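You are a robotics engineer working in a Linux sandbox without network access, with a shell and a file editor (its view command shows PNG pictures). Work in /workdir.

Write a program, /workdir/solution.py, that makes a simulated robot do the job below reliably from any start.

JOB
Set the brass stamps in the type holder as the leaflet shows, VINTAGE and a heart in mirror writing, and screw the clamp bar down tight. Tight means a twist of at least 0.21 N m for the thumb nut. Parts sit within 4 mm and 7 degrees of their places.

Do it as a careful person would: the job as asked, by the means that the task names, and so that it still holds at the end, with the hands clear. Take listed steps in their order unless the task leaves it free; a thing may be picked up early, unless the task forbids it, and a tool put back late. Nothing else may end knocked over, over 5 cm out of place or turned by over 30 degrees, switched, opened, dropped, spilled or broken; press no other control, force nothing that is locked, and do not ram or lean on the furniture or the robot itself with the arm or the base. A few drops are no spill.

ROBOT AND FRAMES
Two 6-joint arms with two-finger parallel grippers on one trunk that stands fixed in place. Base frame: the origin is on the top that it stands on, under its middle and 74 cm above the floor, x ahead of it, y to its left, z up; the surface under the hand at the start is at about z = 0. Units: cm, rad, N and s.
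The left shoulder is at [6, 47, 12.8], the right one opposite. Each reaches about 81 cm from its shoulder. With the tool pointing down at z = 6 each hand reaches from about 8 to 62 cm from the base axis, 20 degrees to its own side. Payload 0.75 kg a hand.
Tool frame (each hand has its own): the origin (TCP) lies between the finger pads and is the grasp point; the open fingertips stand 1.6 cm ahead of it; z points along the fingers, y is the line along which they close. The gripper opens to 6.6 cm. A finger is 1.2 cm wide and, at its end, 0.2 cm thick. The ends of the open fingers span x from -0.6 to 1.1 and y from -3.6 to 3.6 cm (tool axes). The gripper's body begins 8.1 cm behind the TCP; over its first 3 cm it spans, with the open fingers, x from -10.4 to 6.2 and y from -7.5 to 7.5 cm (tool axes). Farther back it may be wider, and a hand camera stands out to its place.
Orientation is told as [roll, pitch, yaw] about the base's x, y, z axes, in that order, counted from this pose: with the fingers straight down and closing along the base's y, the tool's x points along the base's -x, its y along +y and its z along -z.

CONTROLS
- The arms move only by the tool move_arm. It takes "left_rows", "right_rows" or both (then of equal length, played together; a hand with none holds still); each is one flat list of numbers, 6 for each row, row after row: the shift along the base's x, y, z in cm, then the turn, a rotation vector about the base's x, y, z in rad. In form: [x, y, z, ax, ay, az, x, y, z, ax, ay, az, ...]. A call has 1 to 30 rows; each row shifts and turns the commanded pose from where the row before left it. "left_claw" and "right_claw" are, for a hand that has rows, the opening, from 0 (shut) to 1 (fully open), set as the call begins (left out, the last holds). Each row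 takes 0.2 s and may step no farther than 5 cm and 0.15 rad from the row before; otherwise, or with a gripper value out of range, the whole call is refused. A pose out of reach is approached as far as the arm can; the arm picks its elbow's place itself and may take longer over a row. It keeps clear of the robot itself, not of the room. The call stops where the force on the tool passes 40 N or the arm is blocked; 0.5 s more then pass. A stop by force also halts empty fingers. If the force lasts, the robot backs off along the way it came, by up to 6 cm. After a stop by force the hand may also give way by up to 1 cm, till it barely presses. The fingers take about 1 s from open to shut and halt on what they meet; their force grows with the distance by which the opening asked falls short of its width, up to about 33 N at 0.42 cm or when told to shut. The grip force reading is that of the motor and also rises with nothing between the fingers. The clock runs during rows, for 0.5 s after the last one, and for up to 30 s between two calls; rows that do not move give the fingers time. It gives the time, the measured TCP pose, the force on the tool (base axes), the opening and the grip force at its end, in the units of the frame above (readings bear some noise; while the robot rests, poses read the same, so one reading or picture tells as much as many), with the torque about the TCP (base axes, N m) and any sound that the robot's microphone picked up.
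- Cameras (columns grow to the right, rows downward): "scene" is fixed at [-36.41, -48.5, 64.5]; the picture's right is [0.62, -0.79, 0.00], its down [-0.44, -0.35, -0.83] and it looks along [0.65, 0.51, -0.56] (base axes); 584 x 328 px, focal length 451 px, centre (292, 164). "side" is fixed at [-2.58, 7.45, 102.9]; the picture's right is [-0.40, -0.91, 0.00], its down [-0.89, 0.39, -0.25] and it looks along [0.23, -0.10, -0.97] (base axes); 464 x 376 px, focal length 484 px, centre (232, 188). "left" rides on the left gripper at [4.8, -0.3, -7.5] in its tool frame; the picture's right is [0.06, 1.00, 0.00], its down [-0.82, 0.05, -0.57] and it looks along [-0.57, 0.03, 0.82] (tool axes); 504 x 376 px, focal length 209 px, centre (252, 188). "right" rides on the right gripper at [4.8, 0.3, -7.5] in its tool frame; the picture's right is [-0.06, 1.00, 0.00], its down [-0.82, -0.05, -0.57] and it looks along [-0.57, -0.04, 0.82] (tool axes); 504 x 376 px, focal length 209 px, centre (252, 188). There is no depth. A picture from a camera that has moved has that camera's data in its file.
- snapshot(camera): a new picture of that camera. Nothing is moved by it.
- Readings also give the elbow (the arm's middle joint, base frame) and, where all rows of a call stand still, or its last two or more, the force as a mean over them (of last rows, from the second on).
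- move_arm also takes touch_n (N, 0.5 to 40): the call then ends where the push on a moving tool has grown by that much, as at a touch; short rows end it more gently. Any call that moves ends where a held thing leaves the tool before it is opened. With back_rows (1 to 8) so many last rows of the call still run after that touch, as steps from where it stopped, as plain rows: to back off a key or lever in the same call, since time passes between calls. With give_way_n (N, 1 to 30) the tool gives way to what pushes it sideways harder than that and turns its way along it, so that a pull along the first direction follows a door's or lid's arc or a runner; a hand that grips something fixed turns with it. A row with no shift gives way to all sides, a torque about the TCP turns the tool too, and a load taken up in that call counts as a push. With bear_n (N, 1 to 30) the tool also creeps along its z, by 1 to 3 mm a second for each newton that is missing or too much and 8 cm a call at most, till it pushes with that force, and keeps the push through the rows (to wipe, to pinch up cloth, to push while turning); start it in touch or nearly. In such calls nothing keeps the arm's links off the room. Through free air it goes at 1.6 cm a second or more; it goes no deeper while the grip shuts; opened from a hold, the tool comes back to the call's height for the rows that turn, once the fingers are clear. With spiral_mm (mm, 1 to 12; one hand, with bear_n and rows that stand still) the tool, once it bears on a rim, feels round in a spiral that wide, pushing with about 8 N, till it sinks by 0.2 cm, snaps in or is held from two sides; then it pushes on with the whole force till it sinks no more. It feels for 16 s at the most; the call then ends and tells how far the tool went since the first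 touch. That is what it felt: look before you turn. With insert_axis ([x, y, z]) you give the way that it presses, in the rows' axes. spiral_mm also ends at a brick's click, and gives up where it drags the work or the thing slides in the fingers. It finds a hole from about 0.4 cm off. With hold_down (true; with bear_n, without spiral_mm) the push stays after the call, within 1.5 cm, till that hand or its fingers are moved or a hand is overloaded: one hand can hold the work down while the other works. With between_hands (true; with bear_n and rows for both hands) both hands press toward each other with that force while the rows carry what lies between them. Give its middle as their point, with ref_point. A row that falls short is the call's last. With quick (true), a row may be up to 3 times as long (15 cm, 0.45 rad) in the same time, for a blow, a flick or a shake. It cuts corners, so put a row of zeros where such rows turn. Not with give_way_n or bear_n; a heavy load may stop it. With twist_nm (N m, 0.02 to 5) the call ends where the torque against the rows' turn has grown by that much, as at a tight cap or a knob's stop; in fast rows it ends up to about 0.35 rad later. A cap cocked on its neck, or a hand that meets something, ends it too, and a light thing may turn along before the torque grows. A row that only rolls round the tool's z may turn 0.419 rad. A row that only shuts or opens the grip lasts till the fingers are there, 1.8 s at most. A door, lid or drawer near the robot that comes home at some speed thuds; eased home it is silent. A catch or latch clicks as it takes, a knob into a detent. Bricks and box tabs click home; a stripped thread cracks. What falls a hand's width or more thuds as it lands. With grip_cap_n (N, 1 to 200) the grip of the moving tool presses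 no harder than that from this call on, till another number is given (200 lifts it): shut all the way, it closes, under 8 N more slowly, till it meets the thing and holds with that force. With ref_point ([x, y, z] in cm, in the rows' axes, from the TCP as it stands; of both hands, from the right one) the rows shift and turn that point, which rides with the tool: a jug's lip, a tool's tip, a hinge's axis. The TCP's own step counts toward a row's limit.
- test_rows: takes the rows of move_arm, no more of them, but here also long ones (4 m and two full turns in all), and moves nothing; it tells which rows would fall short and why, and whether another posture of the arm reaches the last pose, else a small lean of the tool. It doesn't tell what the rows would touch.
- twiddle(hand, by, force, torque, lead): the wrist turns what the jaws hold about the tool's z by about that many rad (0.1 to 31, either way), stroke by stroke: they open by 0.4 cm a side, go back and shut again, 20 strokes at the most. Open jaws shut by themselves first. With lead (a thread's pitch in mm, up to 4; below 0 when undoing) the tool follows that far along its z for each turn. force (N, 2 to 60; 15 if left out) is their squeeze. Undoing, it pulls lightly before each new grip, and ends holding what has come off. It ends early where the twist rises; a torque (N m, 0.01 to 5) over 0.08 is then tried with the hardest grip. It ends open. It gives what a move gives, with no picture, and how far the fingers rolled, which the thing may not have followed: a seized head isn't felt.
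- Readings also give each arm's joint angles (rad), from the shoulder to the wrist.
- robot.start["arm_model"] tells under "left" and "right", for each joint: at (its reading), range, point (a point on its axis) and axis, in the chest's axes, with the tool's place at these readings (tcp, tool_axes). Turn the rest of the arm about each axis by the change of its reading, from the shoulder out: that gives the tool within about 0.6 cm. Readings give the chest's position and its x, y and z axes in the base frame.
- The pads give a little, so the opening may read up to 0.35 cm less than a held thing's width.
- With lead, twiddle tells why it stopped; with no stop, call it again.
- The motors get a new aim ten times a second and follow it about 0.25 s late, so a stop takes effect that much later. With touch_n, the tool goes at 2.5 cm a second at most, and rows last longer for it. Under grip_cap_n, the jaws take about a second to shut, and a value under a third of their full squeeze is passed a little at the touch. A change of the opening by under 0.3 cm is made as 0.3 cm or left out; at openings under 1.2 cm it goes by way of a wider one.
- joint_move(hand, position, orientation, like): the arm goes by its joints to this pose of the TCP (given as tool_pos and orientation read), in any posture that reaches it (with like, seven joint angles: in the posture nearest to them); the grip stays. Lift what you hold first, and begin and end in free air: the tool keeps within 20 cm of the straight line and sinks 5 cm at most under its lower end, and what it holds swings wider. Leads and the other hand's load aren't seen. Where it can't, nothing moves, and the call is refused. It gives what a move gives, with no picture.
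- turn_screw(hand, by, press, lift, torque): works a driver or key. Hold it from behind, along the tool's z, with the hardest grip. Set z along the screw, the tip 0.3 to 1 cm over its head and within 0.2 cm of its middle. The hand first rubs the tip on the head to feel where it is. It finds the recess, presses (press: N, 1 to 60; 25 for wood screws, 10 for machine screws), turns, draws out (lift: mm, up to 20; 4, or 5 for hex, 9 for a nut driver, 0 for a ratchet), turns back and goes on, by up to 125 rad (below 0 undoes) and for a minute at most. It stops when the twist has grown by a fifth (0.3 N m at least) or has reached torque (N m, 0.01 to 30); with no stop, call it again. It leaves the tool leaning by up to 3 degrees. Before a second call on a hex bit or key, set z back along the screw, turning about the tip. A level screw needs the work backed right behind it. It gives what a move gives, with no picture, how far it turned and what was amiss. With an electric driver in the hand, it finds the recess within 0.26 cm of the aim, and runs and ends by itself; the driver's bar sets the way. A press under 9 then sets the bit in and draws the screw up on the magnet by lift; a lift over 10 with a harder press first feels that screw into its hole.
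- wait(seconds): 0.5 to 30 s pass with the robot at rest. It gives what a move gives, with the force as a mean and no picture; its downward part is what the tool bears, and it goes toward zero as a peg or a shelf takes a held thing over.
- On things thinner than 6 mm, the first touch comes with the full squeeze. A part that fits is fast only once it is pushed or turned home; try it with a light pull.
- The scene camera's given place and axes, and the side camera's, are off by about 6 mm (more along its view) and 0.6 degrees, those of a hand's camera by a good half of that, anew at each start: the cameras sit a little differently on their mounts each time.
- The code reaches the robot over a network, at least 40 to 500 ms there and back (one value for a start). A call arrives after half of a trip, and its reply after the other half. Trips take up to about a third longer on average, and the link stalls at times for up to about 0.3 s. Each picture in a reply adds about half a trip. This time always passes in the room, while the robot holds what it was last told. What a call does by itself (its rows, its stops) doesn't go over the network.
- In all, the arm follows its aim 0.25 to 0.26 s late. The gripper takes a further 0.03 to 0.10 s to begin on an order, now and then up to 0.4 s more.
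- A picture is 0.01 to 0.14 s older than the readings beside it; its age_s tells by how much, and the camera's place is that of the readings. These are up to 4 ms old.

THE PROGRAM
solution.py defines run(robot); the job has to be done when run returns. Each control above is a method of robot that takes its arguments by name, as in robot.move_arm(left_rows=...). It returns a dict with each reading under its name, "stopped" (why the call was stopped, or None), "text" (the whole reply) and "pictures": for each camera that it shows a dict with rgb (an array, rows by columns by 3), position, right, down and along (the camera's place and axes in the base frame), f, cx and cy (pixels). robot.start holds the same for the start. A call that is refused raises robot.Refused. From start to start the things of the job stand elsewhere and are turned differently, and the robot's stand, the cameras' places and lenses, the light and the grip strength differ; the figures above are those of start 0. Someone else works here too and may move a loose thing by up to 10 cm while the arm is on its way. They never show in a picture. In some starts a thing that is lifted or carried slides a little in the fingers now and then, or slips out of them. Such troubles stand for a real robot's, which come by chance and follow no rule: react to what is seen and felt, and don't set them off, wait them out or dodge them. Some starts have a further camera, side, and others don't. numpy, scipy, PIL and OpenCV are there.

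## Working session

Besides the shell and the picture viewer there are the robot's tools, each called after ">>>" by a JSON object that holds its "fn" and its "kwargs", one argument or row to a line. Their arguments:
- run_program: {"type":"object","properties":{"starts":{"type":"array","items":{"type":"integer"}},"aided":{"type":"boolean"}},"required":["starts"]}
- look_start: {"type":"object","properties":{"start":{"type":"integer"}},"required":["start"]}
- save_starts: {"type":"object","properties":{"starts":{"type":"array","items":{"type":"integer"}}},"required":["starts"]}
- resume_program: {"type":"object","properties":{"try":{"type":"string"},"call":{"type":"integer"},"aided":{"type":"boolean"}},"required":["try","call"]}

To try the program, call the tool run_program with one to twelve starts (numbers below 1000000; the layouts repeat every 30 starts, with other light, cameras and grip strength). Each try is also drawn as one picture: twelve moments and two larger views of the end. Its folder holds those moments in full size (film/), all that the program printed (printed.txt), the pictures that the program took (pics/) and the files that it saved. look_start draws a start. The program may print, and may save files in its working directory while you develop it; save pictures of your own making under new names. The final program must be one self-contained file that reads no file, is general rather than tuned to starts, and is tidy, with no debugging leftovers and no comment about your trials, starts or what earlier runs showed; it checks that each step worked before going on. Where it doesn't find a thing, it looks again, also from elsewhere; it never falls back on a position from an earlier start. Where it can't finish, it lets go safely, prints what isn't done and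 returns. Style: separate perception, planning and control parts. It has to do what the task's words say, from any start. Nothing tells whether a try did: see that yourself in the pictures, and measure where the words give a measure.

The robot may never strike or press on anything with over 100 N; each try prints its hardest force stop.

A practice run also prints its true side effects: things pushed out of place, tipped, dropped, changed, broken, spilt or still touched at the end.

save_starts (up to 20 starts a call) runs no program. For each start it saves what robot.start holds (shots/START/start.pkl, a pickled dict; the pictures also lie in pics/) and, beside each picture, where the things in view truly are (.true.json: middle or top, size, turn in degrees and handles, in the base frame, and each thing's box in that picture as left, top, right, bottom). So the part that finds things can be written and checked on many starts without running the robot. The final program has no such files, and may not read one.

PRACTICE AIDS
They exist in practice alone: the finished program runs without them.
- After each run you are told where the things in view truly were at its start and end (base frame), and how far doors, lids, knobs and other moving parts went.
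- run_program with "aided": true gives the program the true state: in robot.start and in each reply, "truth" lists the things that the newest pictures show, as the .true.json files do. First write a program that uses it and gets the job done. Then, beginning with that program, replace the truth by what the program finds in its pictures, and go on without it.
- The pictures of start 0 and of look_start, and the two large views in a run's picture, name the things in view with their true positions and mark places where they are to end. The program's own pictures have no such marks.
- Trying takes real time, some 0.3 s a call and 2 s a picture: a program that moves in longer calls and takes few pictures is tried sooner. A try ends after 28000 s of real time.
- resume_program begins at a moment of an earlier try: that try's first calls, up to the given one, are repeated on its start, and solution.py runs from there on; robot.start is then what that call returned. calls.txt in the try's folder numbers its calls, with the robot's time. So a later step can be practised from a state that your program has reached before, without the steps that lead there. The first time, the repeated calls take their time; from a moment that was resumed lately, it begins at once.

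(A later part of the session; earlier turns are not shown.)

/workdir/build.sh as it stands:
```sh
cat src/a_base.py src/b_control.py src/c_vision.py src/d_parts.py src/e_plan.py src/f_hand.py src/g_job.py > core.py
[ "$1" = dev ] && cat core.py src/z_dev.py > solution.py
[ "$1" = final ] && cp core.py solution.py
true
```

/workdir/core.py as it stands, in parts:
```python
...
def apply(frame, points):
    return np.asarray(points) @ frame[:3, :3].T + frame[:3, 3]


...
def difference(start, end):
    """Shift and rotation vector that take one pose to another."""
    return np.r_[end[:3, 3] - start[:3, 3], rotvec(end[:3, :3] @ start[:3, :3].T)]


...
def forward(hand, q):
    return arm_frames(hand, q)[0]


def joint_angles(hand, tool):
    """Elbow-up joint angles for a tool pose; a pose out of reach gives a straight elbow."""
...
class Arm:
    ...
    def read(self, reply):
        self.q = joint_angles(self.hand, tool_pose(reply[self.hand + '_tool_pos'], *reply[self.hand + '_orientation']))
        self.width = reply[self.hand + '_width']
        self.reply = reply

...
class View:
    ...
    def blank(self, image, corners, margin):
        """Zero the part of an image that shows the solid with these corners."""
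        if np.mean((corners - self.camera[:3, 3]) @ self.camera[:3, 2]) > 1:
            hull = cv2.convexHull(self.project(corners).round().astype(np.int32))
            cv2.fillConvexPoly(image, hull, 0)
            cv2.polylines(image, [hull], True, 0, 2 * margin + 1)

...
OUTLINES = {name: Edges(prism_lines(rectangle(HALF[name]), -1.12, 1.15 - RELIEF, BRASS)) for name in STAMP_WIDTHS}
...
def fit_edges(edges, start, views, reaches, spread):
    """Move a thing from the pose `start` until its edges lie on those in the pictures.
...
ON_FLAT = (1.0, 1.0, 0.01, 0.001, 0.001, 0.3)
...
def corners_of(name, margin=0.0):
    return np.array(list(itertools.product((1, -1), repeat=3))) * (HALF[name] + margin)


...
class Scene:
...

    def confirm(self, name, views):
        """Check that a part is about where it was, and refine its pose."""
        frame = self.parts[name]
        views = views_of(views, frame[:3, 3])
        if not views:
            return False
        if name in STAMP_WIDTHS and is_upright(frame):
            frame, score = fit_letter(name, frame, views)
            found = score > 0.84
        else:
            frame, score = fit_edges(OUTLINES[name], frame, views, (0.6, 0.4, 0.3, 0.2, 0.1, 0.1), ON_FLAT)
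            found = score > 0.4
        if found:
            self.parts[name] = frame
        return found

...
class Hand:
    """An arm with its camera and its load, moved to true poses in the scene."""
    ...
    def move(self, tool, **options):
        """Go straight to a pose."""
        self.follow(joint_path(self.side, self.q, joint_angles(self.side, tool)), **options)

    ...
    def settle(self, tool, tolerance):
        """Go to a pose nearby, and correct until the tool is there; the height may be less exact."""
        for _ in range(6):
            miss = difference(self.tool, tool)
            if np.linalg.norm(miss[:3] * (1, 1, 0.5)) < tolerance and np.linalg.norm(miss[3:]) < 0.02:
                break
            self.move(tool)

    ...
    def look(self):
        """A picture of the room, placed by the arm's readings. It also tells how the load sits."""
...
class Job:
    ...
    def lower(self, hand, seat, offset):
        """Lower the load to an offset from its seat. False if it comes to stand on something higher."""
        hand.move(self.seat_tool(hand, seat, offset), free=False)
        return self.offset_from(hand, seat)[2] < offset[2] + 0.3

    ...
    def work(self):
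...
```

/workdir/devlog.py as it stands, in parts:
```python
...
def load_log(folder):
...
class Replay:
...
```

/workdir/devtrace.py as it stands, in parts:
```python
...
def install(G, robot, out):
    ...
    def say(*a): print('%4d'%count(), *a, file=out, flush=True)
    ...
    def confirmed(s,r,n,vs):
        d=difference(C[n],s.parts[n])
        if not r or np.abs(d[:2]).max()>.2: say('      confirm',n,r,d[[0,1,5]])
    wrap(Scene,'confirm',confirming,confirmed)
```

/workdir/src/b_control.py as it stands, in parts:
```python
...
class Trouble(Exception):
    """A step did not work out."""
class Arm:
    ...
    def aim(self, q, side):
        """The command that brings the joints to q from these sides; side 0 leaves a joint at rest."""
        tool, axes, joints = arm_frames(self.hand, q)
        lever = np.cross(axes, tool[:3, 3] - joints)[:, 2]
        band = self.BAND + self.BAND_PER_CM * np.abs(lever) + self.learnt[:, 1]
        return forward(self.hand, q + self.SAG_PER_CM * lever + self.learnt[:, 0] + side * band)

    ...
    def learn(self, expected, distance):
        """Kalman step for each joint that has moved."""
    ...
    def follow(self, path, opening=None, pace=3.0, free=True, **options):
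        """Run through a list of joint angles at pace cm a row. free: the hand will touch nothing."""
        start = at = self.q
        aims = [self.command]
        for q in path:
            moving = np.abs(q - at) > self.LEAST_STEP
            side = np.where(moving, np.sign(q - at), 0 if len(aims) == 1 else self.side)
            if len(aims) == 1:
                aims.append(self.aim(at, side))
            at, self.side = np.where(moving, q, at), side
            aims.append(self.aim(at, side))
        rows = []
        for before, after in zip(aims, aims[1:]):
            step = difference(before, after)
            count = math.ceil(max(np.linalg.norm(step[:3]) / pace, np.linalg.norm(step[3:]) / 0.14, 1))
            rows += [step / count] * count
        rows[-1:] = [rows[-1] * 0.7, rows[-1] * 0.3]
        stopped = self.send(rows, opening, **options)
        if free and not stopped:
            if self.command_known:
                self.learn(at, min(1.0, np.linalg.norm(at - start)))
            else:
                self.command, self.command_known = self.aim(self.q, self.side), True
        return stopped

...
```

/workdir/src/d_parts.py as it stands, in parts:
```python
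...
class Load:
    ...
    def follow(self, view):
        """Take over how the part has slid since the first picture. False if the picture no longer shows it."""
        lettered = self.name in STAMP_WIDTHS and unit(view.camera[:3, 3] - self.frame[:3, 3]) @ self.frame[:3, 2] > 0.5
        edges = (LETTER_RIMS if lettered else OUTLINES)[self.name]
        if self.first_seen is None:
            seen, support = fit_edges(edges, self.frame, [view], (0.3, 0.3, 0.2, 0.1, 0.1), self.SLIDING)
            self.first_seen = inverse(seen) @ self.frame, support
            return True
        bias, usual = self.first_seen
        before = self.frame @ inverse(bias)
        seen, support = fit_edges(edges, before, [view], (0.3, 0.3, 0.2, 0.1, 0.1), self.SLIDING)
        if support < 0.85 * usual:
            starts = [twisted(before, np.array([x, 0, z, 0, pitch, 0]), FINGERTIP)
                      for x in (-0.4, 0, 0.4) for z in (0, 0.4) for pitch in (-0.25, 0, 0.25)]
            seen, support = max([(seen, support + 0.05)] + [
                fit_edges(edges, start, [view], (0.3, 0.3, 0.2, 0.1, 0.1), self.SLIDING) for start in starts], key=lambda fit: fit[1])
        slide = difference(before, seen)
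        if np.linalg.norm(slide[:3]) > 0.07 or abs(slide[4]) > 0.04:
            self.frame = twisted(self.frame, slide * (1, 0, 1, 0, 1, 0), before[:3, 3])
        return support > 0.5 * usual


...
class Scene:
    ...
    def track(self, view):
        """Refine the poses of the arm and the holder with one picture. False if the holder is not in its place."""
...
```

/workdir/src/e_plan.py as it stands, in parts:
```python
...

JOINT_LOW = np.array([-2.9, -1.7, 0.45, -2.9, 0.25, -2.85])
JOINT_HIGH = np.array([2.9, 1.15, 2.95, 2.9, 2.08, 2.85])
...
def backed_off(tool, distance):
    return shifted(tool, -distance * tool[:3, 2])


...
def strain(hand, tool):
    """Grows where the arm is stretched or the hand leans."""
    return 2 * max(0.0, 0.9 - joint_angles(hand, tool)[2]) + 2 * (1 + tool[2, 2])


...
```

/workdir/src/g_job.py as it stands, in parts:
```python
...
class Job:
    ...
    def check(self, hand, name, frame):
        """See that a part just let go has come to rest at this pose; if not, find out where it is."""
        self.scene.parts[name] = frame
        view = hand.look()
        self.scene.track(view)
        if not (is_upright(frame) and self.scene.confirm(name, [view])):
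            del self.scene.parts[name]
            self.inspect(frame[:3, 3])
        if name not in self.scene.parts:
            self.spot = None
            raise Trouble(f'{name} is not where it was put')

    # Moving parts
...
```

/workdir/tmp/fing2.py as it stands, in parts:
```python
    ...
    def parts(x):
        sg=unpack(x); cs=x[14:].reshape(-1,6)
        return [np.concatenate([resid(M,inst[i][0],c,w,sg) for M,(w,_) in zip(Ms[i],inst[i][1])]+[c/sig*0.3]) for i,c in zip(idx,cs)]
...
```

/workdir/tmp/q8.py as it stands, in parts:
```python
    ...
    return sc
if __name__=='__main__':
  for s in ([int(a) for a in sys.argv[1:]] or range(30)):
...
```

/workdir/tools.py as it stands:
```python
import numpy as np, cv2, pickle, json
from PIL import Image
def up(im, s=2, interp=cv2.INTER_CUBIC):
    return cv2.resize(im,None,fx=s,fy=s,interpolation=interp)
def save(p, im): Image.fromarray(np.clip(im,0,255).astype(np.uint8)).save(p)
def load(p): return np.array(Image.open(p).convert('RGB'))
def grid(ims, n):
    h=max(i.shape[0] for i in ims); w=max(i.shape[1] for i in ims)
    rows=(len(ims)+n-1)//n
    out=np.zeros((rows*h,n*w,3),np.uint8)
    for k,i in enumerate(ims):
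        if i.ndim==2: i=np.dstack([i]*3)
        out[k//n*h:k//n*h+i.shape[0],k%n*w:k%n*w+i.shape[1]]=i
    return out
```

View /workdir/runs/013_start19/film.png

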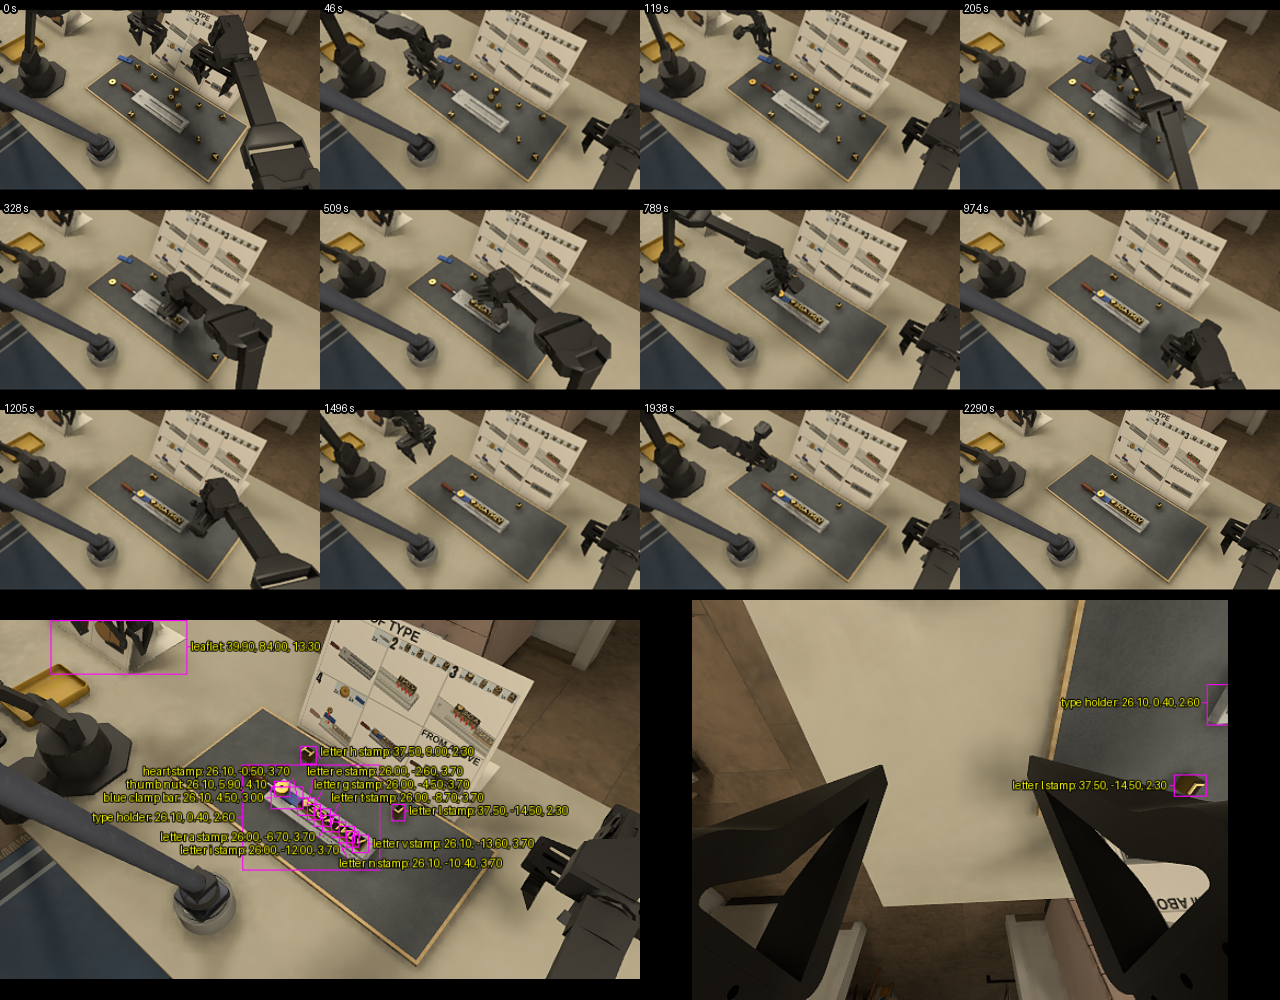

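```bash
cd /workdir && awk '$1<560' runs/013_start19/trace.txt | cut -c1-190 | grep -v "in hand True fit" | head -130
```

```text
  18 survey
  67 survey done: holder [26.41  0.62  1.12] yaw -90 tilt 0 sought ['bar', 'nut'] unknown [[39.0, 27.0], [25.0, 21.0]]
  76       track True {'board': (59, 68), 'holder': (157, 182)} [-0.19 -0.15 -0.  ]
  77 inspected [38.69 26.88  1.46] sought ['nut'] unknown [[25.0, 21.0]]
  77       [38.03 26.74  1.65] yaw 102 tilt 0 | bar [-26.3   11.84   0.53] yaw -168 tilt 0 | true [-26.1  11.7] z 0.48 yaw -169 tilt 0
  82       track True {'board': (54, 61), 'holder': (5, 5)} [ 0.13  0.   -0.01]
  87 inspected [24.91 21.09  1.82] sought [] unknown []
  87       [24.65 20.88  1.76] yaw 124 tilt 0 | nut [-20.43  -1.66   0.64] yaw -146 tilt 0 | true [-20.3  -1.7] z 0.58 yaw -146 tilt 0
  87 PICK V left [37.82 18.49  2.29] yaw -177 tilt 0 lean 0 open 4.0 cost 1.1 -> [35.    3.    2.27] yaw -177 tilt 0
  89       confirm V True [-0.2  -0.01  0.02]
 101    held [ 0.3  -0.    1.29] want [0.27 0.   1.2 ] w 2.11 f 32.7
 106    release [-2.49  8.63  1.15] yaw -87 tilt 0 F [0.2, -3.2, 8.8]
 109    check V [-2.54  8.55  1.15] yaw -87 tilt 0 | true [-2.5  8.6] z 1.18 yaw -88 tilt 0
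 111 PICK V right [34.84  3.02  2.27] yaw -178 tilt 0 lean 0 open 4.0 cost 0.5 -> seat
 128    held [ 0.56 -0.    1.67] want [0.27 0.   1.6 ] w 2.11 f 32.7
 141    lined [ 0.1  -0.11 -0.14]
 142    lower (-0.45, 0, 0.05) at [-0.5  -0.05  0.04] True F [-0.8, -0.7, 4.1]
 143    release [13.87 -0.05  2.58] yaw 0 tilt 0 F [1.2, 6.4, -0.2]
 146       track True {'board': (36, 39), 'holder': (85, 93)} [ 0.04  0.17 -0.  ]
 146    check V [14.19  0.02  2.53] yaw 1 tilt 0 | true [14.  0.] z 2.58 yaw 0 tilt 0
 146 PICK I right [ 25.37 -22.87   2.31] yaw 126 tilt 0 lean 0 open 4.0 cost 0.0 -> seat
 157    held [-0.1   0.    1.59] want [-0.08  0.    1.6 ] w 2.09 f 32.8
 168    lined [-0.02 -0.02 -0.05]
 169    lower (-0.45, 0, 0.05) at [-0.43 -0.02  0.09] True F [-0.8, -0.8, 9.6]
 170    release [12.4  -0.08  2.61] yaw -0 tilt 0 F [3.4, 7.3, -0.5]
 173       confirm I True [-0.04 -0.2  -0.01]
 173    check I [12.61 -0.04  2.53] yaw -1 tilt 0 | true [12.4  0. ] z 2.58 yaw 180 tilt 0
 173 PICK N right [17.67  3.02  2.32] yaw 86 tilt 0 lean 0 open 4.0 cost 0.0 -> seat
 180    held [0.32 0.   1.55] want [0.22 0.   1.6 ] w 2.11 f 33.2
 188    lined [-0.03  0.05  0.  ]
 189    lower (-0.45, 0, 0.05) at [-0.56 -0.03 -0.  ] True F [0.3, 0.2, 1.7]
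 190    release [10.85 -0.01  2.53] yaw 0 tilt 0 F [2.5, 3.9, -1.6]
 193    check N [11.    0.03  2.53] yaw -0 tilt 0 | true [10.8  0. ] z 2.58 yaw 180 tilt 0
 193 PICK T right [ 39.3  -24.39   2.29] yaw -131 tilt 0 lean 0 open 4.0 cost 0.0 -> seat
 202    held [ 0.4  -0.    1.61] want [0.37 0.   1.6 ] w 2.11 f 33.3
 204       track True {'board': (40, 41), 'holder': (111, 125)} [-0.05  0.12  0.  ]
 209    lined [-0.06  0.02 -0.  ]
 210    lower (-0.45, 0, 0.05) at [-0.51 -0.05  0.14] True F [0.7, 0.1, 9.3]
 211    release [ 9.06 -0.08  2.68] yaw -0 tilt 1 F [1.4, 5.2, 0.0]
 214    check T [ 9.09 -0.02  2.53] yaw 0 tilt 0 | true [9. 0.] z 2.58 yaw 0 tilt 0
 214 PICK A right [ 23.56 -30.94   2.31] yaw 13 tilt 0 lean 0 open 4.0 cost 0.0 -> seat
 222    held [0.24 0.   1.45] want [0.27 0.   1.6 ] w 2.11 f 33.0
 233    lined [-0.04 -0.04 -0.  ]
 234    lower (-0.45, 0, 0.05) at [-0.52 -0.01  0.08] True F [0.1, 0.1, 0.4]
 235    release [ 7.22 -0.03  2.59] yaw 0 tilt 1 F [2.4, 5.9, -0.2]
 238    check A [ 7.19 -0.02  2.53] yaw -0 tilt 0 | true [7.1 0. ] z 2.58 yaw 0 tilt 0
 238 PICK G right [33.89 -3.68  2.3 ] yaw 87 tilt 0 lean 0 open 3.1 cost 0.3 -> seat
 247    held [0.29 0.   1.52] want [0.27 0.   1.6 ] w 2.11 f 32.4
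 255    lined [ 0.02  0.02 -0.01]
 256    lower (-0.45, 0, 0.05) at [-0.64 -0.04  0.26] True F [1.2, 0.1, 0.1]
 257    release [ 4.96 -0.02  2.66] yaw -0 tilt 0 F [2.7, 8.8, -2.4]
 260    check G [ 4.97 -0.01  2.53] yaw -1 tilt 0 | true [4.9 0. ] z 2.58 yaw 0 tilt 0
 260 PICK E right [32.46 -8.39  2.3 ] yaw 54 tilt 0 lean 0 open 4.0 cost 0.0 -> seat
 268    held [ 0.09 -0.    1.47] want [0.12 0.   1.6 ] w 2.11 f 32.9
 274    lined [-0.01 -0.01 -0.06]
 275    lower (-0.45, 0, 0.05) at [-0.43 -0.01  0.11] True F [0.5, 0.9, 2.4]
 276    release [ 3.01 -0.04  2.67] yaw 0 tilt 1 F [1.9, 6.3, 0.5]
 279    check E [ 2.99 -0.04  2.53] yaw 0 tilt 0 | true [2.9 0. ] z 2.58 yaw 0 tilt 0
 279 PICK heart right [38.01 -2.89  2.3 ] yaw -87 tilt 0 lean 0 open 4.0 cost 0.1 -> seat
 287    held [ 0.26 -0.    1.58] want [0.27 0.   1.6 ] w 2.12 f 33.2
 298    lined [0.   0.04 0.04]
 299    lower (-0.45, 0, 0.05) at [-0.59  0.    0.14] True F [-0.4, -0.6, 3.3]
 300    release [0.97 0.01 2.67] yaw -0 tilt 0 F [2.5, 8.1, -0.5]
 303    check heart [0.91 0.02 2.53] yaw 0 tilt 0 | true [0.9 0. ] z 2.58 yaw 0 tilt 0
 318    review V [14.05  0.09  2.57] yaw 1 tilt 0 | true [14.  0.] z 2.58 yaw 0 tilt 0
 318    review I [12.42  0.01  2.57] yaw -0 tilt 0 | true [12.4  0. ] z 2.58 yaw 180 tilt 0
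 318    review N [10.88  0.04  2.59] yaw -0 tilt 0 | true [10.9  0. ] z 2.58 yaw 180 tilt 0
 318    review T [9.08 0.02 2.58] yaw 0 tilt 0 | true [9.1 0. ] z 2.58 yaw 0 tilt 0
 318    review A [ 7.16 -0.01  2.59] yaw -0 tilt 0 | true [7.2 0. ] z 2.58 yaw 0 tilt 0
 318    review G [4.93 0.   2.63] yaw -2 tilt 0 | true [4.9 0. ] z 2.58 yaw 0 tilt 0
 318    review E [ 2.98 -0.03  2.64] yaw -0 tilt 0 | true [3. 0.] z 2.58 yaw 0 tilt 0
 318    review heart [0.92 0.02 2.59] yaw 0 tilt 0 | true [0.9 0. ] z 2.58 yaw 0 tilt 0
 319 PICK bar left [38.03 26.74  1.65] yaw 102 tilt 0 lean 0 open 4.0 cost 0.2 -> seat
 329    held [ 0.83 -0.    1.4 ] want [0.77 0.   1.4 ] w 2.14 f 33.0
 337    lined [-0.05 -0.03 -0.04]
 338    lower (0, 0, 1.0) at [ 0.01 -0.04  1.03] True F [0.0, -1.4, 0.3]
 339    lower (0, 0, 0.0) at [ 0.01 -0.04  0.1 ] True F [0.7, -0.7, 0.4]
 339    release [-3.99 -0.04  1.98] yaw 0 tilt 0 F [0.7, -0.7, 0.4]
 342    check bar [-4.09 -0.05  1.88] yaw 0 tilt 0 | true [-4.1  0. ] z 1.88 yaw 0 tilt 0
 342 PICK nut left [24.65 20.88  1.76] yaw -56 tilt 0 lean 0 open 4.8 cost 0.1 -> seat
 347 !!!! Setback: nut was not gripped as planned
 358 inspected [24.65 20.88  1.76] sought [] unknown []
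 358 PICK nut left [19.63 25.1   1.73] yaw -53 tilt 0 lean 0 open 4.8 cost 0.2 -> seat
 360       track True {'board': (72, 75), 'holder': (88, 122)} [0.14 0.01 0.01]
 365    held [-0.04  0.    1.35] want [0.  0.  1.3] w 2.83 f 33.4
 374    lined [-0.03 -0.03 -0.03]
 377    stroke 5.4 Tz 0.05 w 2.83 [-5.54 -0.05  4.79] F [0.2, -2.5, 1.3]
 377    release [-5.5  -0.01  3.61] yaw -127 tilt 1 F [0.2, -2.5, 1.3]
 380    check nut [-5.47  0.01  3.47] yaw -5 tilt 0 | true [-5.5  0. ] z 3.48 yaw 39 tilt 0
 392    stroke 10.6 Tz 0.09 w 2.83 [-5.53 -0.1   4.34] F [0.4, 1.5, 1.6]
 399    stroke 16.0 Tz 0.07 w 2.9 [-5.46 -0.    4.4 ] F [0.3, -1.7, 5.3]
 411    stroke 21.4 Tz 0.09 w 2.9 [-5.56 -0.11  4.29] F [-2.2, 2.8, 3.1]
 422    stroke 24.0 Tz 0.08 w 2.83 [-5.32  0.11  4.25] F [-0.1, 1.6, -0.6]
 445    gently 26.8 False idle 0.10 [0.08 0.07 0.06 0.1  0.08 0.1  0.08 0.08 0.1  0.1  0.08 0.12 0.1  0.1  0.12 0.11 0.11 0.1  0.08 0.1  0.12 0.1  0.1  0.09 0.08 0.08] [-5.51 -0.09  4.18]
 480    gently 30.1 True idle 0.08 [0.09 0.07 0.09 0.11 0.06 0.1  0.09 0.06 0.06 0.08 0.08 0.05 0.06 0.04 0.07 0.07 0.08 0.09 0.09 0.09 0.09 0.05 0.05 0.07 0.08 0.15 0.28 0.27 0.34 0.41] [-5
 499       confirm bar False [0. 0. 0.]
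 499 !!!! Setback: not seated: bar
 499 survey
 549 survey done: holder [26.43  0.54  1.12] yaw -90 tilt 0 sought ['bar'] unknown []
 549 !!!! Setback: not found: bar
 549 survey
```

```bash
cd /workdir && python - <<'E'
from tools import *
import glob
a=load(sorted(glob.glob('runs/013_start19/film/*'))[-3]); print(sorted(glob.glob('runs/013_start19/film/*'))[-3], a.shape)
b=load('shots/19/pics/000_scene.png'); c=load('shots/0/pics/000_scene.png')
fs=sorted(glob.glob('runs/013_start19/pics/*.png'),key=lambda f:int(f.split('/')[-1].split('_')[0]))
from devlog import load_log
st,log,_=load_log('runs/013_start19')
ims=[v['rgb'] for n,k,e,_ in log[483:499] for v in (e.get('pictures') or {}).values()]
print(len(ims))
save('tmp/a.png',grid([up(b[:94,:126+0,:],4)[:376,:504],up(b[:94,60:186,:],4)]+ims[2:6],3))
E
```

```text
runs/013_start19/film/09_1496s.png (400, 640, 3)
6
```

View /workdir/tmp/a.png

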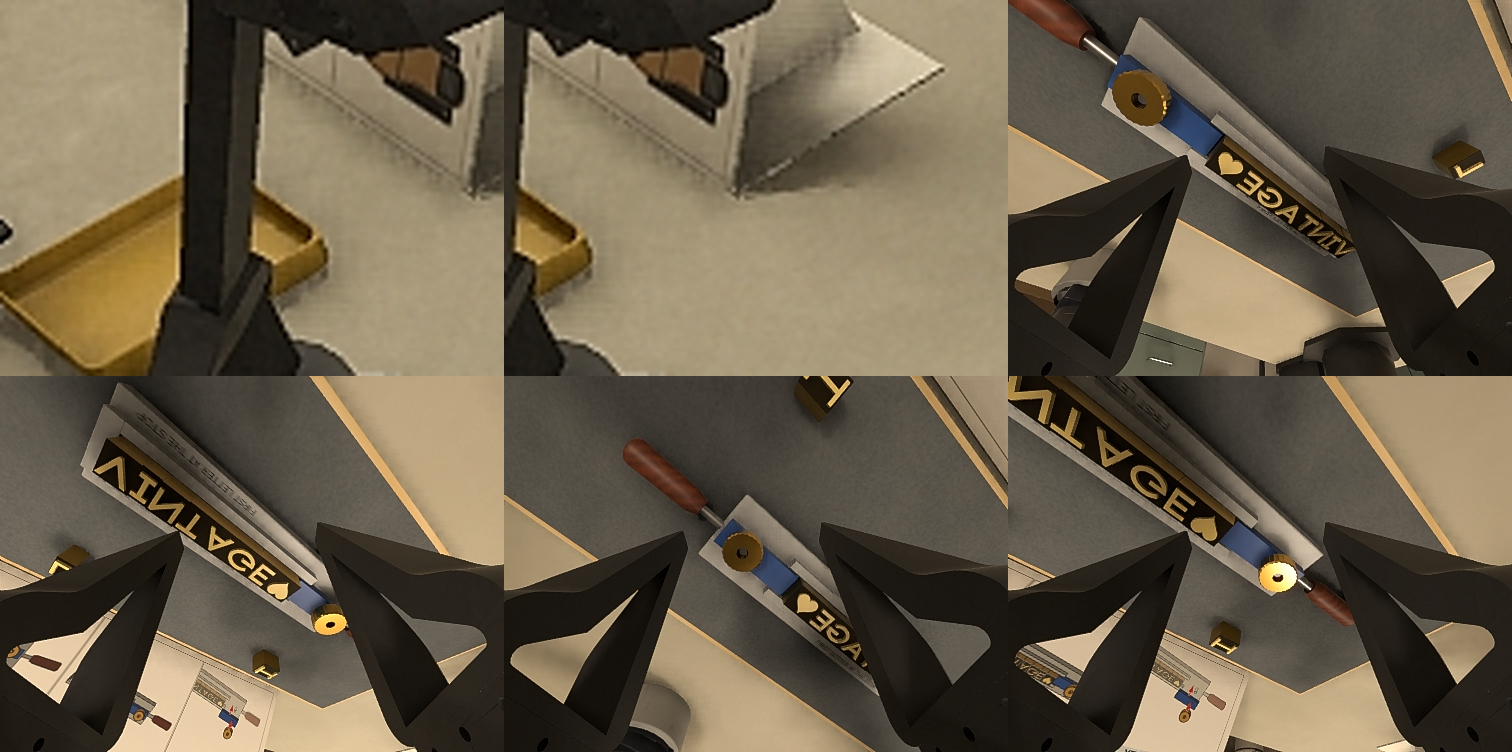

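```bash
cd /workdir && python - <<'E'
p='src/d_parts.py'; s=open(p).read()
s=s.replace('''            frame, score = fit_edges(OUTLINES[name], frame, views, (0.6, 0.4, 0.3, 0.2, 0.1, 0.1), ON_FLAT)
''','''            views = [self.without_higher_parts(view, frame) for view in views]
            frame, score = fit_edges(OUTLINES[name], frame, views, (0.6, 0.4, 0.3, 0.2, 0.1, 0.1), ON_FLAT)
''')
s=s.replace('''    def confirm(self, name, views):''','''    def without_higher_parts(self, view, frame):
        """A copy of the view in which the parts that may hide one at this pose are masked."""
        view = copy.copy(view)
        view.free = view.free.copy()
        for name, other in self.parts.items():
            if other[2, 3] > frame[2, 3] + 0.3:
                view.blank(view.free, apply(other, corners_of(name)), 1)
        return view

    def confirm(self, name, views):''')
open(p,'w').write(s)
p='src/g_job.py'; s=open(p).read()
s=s.replace("< offset[2] + 0.3","< offset[2] + 0.4")
open(p,'w').write(s)
E
cat > replay.py <<'E'
"""dev: python replay.py runs/NNN_startS [stop]  (re-runs the current core on the logged replies)"""
import sys; sys.path.insert(0,'/workdir')
import core, devtrace, devlog
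def replay(folder, stop=None, out=None, hook=None):
    robot=devlog.Replay(folder, stop); G=vars(core)
    devtrace.install(G, robot, out or open('/workdir/tmp/replay.txt','w'))
    job=core.Job(robot)
    if hook: hook(job, robot)
    try: job.work()
    except devlog.End as e: print('END', e)
    return job, robot
if __name__=='__main__':
    replay(sys.argv[1], int(sys.argv[2]) if len(sys.argv)>2 else None)
E
python - <<'E'
p='/workdir/devtrace.py'; s=open(p).read()
s=s.replace("if not r or np.abs(d[:2]).max()>.2: say('      confirm',n,r,d[[0,1,5]])","if not r or np.abs(d[:2]).max()>.25 or n in('bar','nut'): say('      confirm',n,r,d[[0,1,5]],'%.2f'%last[-1][1] if last else '')")
open(p,'w').write(s)
E
sh build.sh; time python replay.py runs/013_start19 520; grep -E "confirm|in hand" tmp/replay.txt | cut -c1-100 | awk '{printf "%s;", $0} NR%3==0{print ""}' | sed 's/  */ /g'
```

```text
[347] Setback: nut was not gripped as planned
 100 in hand True fit [ 0.03 -0.06 1.9 ] sup 0.94 ; 103 in hand True fit [ 0.06 -0.11 1.61] sup 0.90 ; 105 in hand True fit [ 0.06 -0.09 2.17] sup 0.94 ;
 127 in hand True fit [ 0.08 -0.11 3.02] sup 0.99 ; 131 in hand True fit [ 0.09 -0.13 2.94] sup 1.00 ; 135 in hand True fit [ 0.09 -0.14 3.05] sup 1.00 ;
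 156 in hand True fit [-0.07 0.03 -0.69] sup 0.95 ; 160 in hand True fit [-0.01 0. 2.07] sup 0.95 SLID [ 0.06 -0.03 2.77] ; 163 in hand True fit [-0.11 0.05 -2.15] sup 0.93 ;
 179 in hand True fit [-0.09 0.01 -1.18] sup 0.98 ; 182 in hand True fit [-0.12 0.06 -1.66] sup 0.96 ; 185 in hand True fit [-0.08 0.02 -0.94] sup 0.92 ;
 201 in hand True fit [ 0.12 -0.02 -0.02] sup 0.98 ; 204 in hand True fit [0.12 0.02 0.75] sup 0.98 ; 207 in hand True fit [ 0.11 -0.01 -0.59] sup 0.98 ;
 221 in hand True fit [0.01 0.16 0.2 ] sup 0.98 ; 224 in hand True fit [-0.02 0.18 -0.54] sup 0.97 ; 227 in hand True fit [-0.03 0.18 -1.07] sup 0.97 ;
 246 in hand True fit [-0.09 0.13 0.05] sup 0.96 ; 249 in hand True fit [-0.14 0.19 -0.92] sup 0.96 SLID [-0.05 0.05 -0.96] ; 252 in hand True fit [-0.09 0.12 0.14] sup 0.97 ;
 267 in hand True fit [0.15 0.02 4.62] sup 0.95 ; 270 in hand True fit [0.16 0.03 6.75] sup 0.93 ; 273 in hand True fit [0.16 0.02 6.47] sup 0.93 ;
 286 in hand True fit [0. 0.15 2.96] sup 0.93 ; 289 in hand True fit [-0.02 0.18 3.38] sup 0.94 ; 292 in hand True fit [0.01 0.14 3.64] sup 0.99 ;
 321 confirm bar True [ 0.02 0.03 -0. ] 0.86; 328 in hand True fit [ 0. -0.01 -0.07] sup 0.79 ; 331 in hand True fit [ 0. 0.02 -0.81] sup 0.75 ;
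 335 in hand True fit [ 0. -0.04 -0.74] sup 0.75 ; 342 confirm bar True [-0.05 0.09 0. ] 0.82; 344 confirm nut True [-0.03 0.02 -0.05] 0.92;
 360 confirm nut True [-0.01 -0. -0. ] 0.92; 364 in hand True fit [-0.03 0.15 1.44] sup 0.87 ; 367 in hand True fit [ 0.01 0. -1.04] sup 0.82 SLID [ 0.05 -0.14 -2.47] ;
 371 in hand True fit [-0.09 0.11 -1.2 ] sup 0.82 SLID [-0.05 -0.04 -2.64] ; 380 confirm nut True [ 0.01 -0.03 -0.08] 0.80; 499 confirm bar True [ 0.01 -0.06 -0.01] 0.64;
 499 confirm nut True [-0.04 -0.07 0.12] 0.69;
real	0m10.365s
user	0m10.192s
sys	0m0.268s
```

```bash
cd /workdir && cat > tmp/r1.py <<'E'
import sys; sys.path.insert(0,'/workdir')
from replay import *
import numpy as np
lo,hi=int(sys.argv[2]),int(sys.argv[3])
def hook(job,robot):
    f=core.Hand.follow
    def g(s,path,**k):
        q0=s.q; f(s,path,**k)
        if lo<=robot.i<=hi:
            T=core.forward(s.side,path[-1])
            print(robot.i,s.side[0],'miss',core.difference(T,s.tool)[:3]*10,'want dq',((path[-1]-q0)*1e3).round(0),'err',((s.q-path[-1])*1e3).round(0),'side',s.arm.side.astype(int),k.get('free',''))
    core.Hand.follow=g
replay(sys.argv[1],hi+1,hook=hook)
E
python tmp/r1.py runs/013_start19 111 143 | cut -c1-200
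```

```text
111 l miss [ 0.96  2.45 -0.98] want dq [  944. -1160.  1087.     0.    74. -2156.] err [10.  5.  0.  3. -3. 11.] side [ 1 -1  1  0  1 -1] 
113 r miss [-2.88 -0.34 -1.86] want dq [ 1001.  1476. -1667.    -1.   188. -2181.] err [  3. -30.  64.   2. -39.   1.] side [ 1  1 -1  0  1 -1] 
115 r miss [  0.54  -5.52 -14.39] want dq [ -3.   7.  93.  -2. -96.   4.] err [ -5.   6.  37.  -1. -18.  -6.] side [-1  1  1  0 -1  0] 
116 r miss [-0.78 -0.47  1.69] want dq [  5.  -6. -37.   1.  18.   6.] err [ 1. -8.  9. -2. -3.  2.] side [ 1 -1 -1  0  1  1] 
117 r miss [0.54 1.31 0.97] want dq [-1.  8. -9.  2.  3. -2.] err [  1.  -7.  11.  -2. -16.   2.] side [-1  1 -1  0  1  0] 
118 r miss [ 0.43  0.12 -1.49] want dq [ -1.   7. -11.   2.  16.  -2.] err [ -2.  -3.  10.   4. -11.  -1.] side [-1  1 -1  1  1  0] 
119 r miss [ 0.26 -2.87 -3.22] want dq [  2.   8.  53.  -4. -58.   1.] err [-2.  2.  7. -3.  3. -2.] side [ 1  1  1 -1 -1  0] False
120 r miss [1.71 0.44 4.86] want dq [ 2. -2. -7.  3. -3.  2.] err [ -1.  -2. -13.  -4.   9.  -1.] side [ 1 -1 -1  1 -1  0] 
121 r miss [-0.43 -1.66 -4.3 ] want dq [ 1.  2. 13.  4. -9.  1.] err [-1.  4.  7.  1. -1. -3.] side [ 1  1  1  1 -1  0] 
122 r miss [1.31 0.55 4.08] want dq [ 1. -4. -7. -1.  1.  3.] err [-1. -2. -9. -0.  5. -2.] side [ 1 -1 -1  0  0  0] 
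123 r miss [-0.53 -2.25 -3.8 ] want dq [ 1.  2.  9.  0. -5.  2.] err [-1. -3. 18. -0. -7. -3.] side [ 1  1  1  0 -1  0] 
124 r miss [-0.44 -2.26 -2.31] want dq [  1.   3. -18.   0.   7.   3.] err [-1.  8. -7. -1. 15. -3.] side [ 1  1 -1  0  1  0] 
125 r miss [-1.51 -0.54  0.88] want dq [  1.  -8.   7.   1. -15.   3.] err [ 3. -7. 11. -2. -3. -4.] side [ 1 -1  1  0 -1  0] 
128 r miss [-0.65 -2.38 -7.09] want dq [   0.   12. -208.   -0.  196.   -0.] err [ -1.  -4.  31.  -0. -14.  -1.] side [ 0  1 -1  0  1  0] False
130 r miss [3.02 2.18 0.2 ] want dq [ -33. -766. 1241.    2. -494. 4726.] err [ -3.  14. -20.  -1.  13.  -7.] side [-1 -1  1  0 -1  1] 
132 r miss [0.67 1.48 0.08] want dq [  7.  29.  39.   1. -75.   6.] err [-1.  4. -6.  2.  1. -6.] side [ 1  1  1  0 -1  0] 
133 r miss [1.72 2.36 1.33] want dq [  1.  18.  30.  -2. -47.   6.] err [ -0.   6. -14.  -1.   7.  -8.] side [ 0  1  1 -1 -1  0] 
134 r miss [1.21 1.47 0.23] want dq [ 0. -6. 14.  1. -7.  8.] err [ -1.   6. -10.   0.   6.  -0.] side [ 0 -1  1  0 -1  1] 
136 r miss [ 0.56  1.95 -0.02] want dq [ 1. -7. 10. -0. -6. -1.] err [  1.   7. -10.   0.   5.   4.] side [ 1 -1  1  0 -1  0] 
137 r miss [ 0.96 -0.04  0.59] want dq [-1. -7. 10. -0. -5. -4.] err [-2. -1. -1.  1. -1. -2.] side [-1 -1  1  0 -1  0] 
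138 r miss [1.39 0.94 0.59] want dq [ 2.  1.  1. -1.  1.  2.] err [-3. -2.  1.  2. -9. -3.] side [1 1 0 0 0 0] 
139 r miss [-0.96 -0.33 -0.39] want dq [ 3.  2. -1. -2.  9.  3.] err [ 1.  0.  1.  2.  2. -3.] side [ 1  1 -1  0  1  0] 
140 r miss [-0.43  1.38  0.71] want dq [-1. -0. -1. -2. -2.  3.] err [ 0.  0. -3.  6.  1. -5.] side [-1  0 -1  0  0  0] 
141 r miss [-0.97 -0.93 -1.4 ] want dq [-0. -0.  3. -6. -1.  5.] err [ 1.  2.  3.  0.  1. -6.] side [ 0  0  1 -1  0  0] 
142 r miss [-0.4   0.48 -0.13] want dq [ -1.  18.  15.  -0. -39.   6.] err [ -0.   3.  -4.   4.   5. -10.] side [-1  1  1  0 -1  0] False
143 r miss [-0.52  3.48 -0.01] want dq [ -9. -19.  28.  -4. -13.   1.] err [ 5.  3. -5.  2. -6. -2.] side [-1 -1  1 -1 -1  0] False
END end
```

```bash
cd /workdir && python - <<'E'
def sub(p,*pairs):
    s=open(p).read()
    for a,b in pairs:
        assert a in s,(p,a); s=s.replace(a,b)
    open(p,'w').write(s)
open('/workdir/edit.py','w').write('''def sub(p,*pairs):
    p='/workdir/src/'+p; s=open(p).read()
    for a,b in pairs:
        assert s.count(a)==1,(p,s.count(a),a); s=s.replace(a,b)
    open(p,'w').write(s)
''')
sub('src/e_plan.py',("-1.7, 0.45,","-1.7, 0.56,"),("return 2 * max(0.0, 0.9 - joint_angles(hand, tool)[2])","return 4 * max(0.0, 1.05 - joint_angles(hand, tool)[2])"))
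sub('src/d_parts.py',("> 0.07 or abs(slide[4]) > 0.04","> 0.18 or abs(slide[4]) > 0.09"))
sub('src/b_control.py',("""            if self.command_known:
                self.learn(at, min(1.0, np.linalg.norm(at - start)))
            else:
                self.command, self.command_known = self.aim(self.q, self.side), True
""","""            if not self.command_known:
                self.command, self.command_known = self.aim(self.q, self.side), True
            elif np.abs(at - self.q).max() < 0.035:
                self.learn(at, min(1.0, np.linalg.norm(at - start)))
"""))
sub('src/g_job.py',("""        view = hand.look()
        scene.track(view)
        if not scene.confirm(name, [view]):
            del scene.parts[name]
            raise Trouble(f'{name} is not where it was')
        frame = scene.parts.pop(name)
        tool = frame @ move.grasp.tool
        hand.settle(backed_off(tool, 2.2), 0.12)
""","""        for tolerance in (0.3, 0.12):
            view = hand.look()
            scene.track(view)
            if not scene.confirm(name, [view]):
                del scene.parts[name]
                raise Trouble(f'{name} is not where it was')
            tool = scene.parts[name] @ move.grasp.tool
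            hand.settle(backed_off(tool, 2.6), tolerance)
        frame = scene.parts.pop(name)
"""))
E
sh build.sh dev; (timeout 550 python tmp/q8.py $(seq 0 14) > tmp/o1.txt & timeout 550 python tmp/q8.py $(seq 15 29) > tmp/o2.txt; wait; cat tmp/o1.txt tmp/o2.txt | sed -E 's/ ?[A-Za-z]+:[LR] (\||[0-9]+s)//g')
```

```text
0 V:L>@30,4 R | bar:!L37 | nut:L24>29@31,0 L 1s
1 V:L>@30,0 R | A:R10>10@30,0 R | bar:L22 | nut:L32 1s
2 V:R20>20@24,-23 R | nut:L27 2s
3 V:L>@14,0 R | heart:R10>10@35,-1 L | nut:R[10s]>@14,0 L 11s
4 V:L>@25,-7 R | I:R20>20@25,-11 R30>49@25,-11 R | A:R>@27,-2 L |
5 I:R>@26,-7 R | N:R20>20@26,-7 R40>50@26,-7 R | bar:L>@29,0 R | nut:L>@27,0 R 5s
6 T:L>@27,-4 R | A:R20>20@27,-4 R | bar:L25 |
7 nut:L(2.8) 0s
8 V:R10>10@15,0 L | N:R40>50@25,18 L | bar:L>@13,-6 R | nut:L10>21@40,-4 R 2s
9 V:R>@27,0 L | I:R>@27,0 L | N:R>@27,0 L | A:R>@27,0 L | E:R>@27,0 L | bar:L16 |
10 V:L>@34,3 R | E:L>@31,0 R |
11 T:R20>20@25,-13 R | A:R30>30@25,-13 R50>40@25,-13 R | E:R10[5s]>10@38,2 L | nut:L27 8s
12 V:R>@31,0 L | E:R>@31,0 R50>40@31,0 L | heart:R>@31,0 L |
13 bar:L21(2.8)>33@35,25 L |
14
15 V:L10>10@30,-3 R | I:R20>20@30,-3 R | A:R40>50@25,-17 R | heart:L>@31,0 L |
16 V:R20>20@15,0 R | T:R20>20@41,-4 R |
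17 heart:L>@29,0 L |
18 V:L10>10@31,-7 R | T:L20>20@31,-7 R |
19 V:L>@18,-3 R |
20 V:L10>10@15,6 R | I:R30>49@14,-6 R | T:R>@25,-22 R | A:R50>40@25,-22 R | bar:L16 |
21 G:R10>10@25,-18 R | heart:R>@14,0 L | nut:L20>24@41,4 L 2s
22 V:R20>20@23,-27 R | T:R10>10@26,-21 R |
23 A:R40>50@25,9 L | G:R>@29,0 R | nut:L(3.3) 1s
24
25 T:L10>10@41,3 L | heart:R>@15,0 L |
26 A:R10>10@31,0 R |
27 T:R10>10@27,-1 R | heart:L>@27,-1 R | bar:L>@30,-3 R | nut:L>@28,0 R 2s
28
29 V:R20>20@24,-18 R | bar:L28 | nut:L35 1s
```

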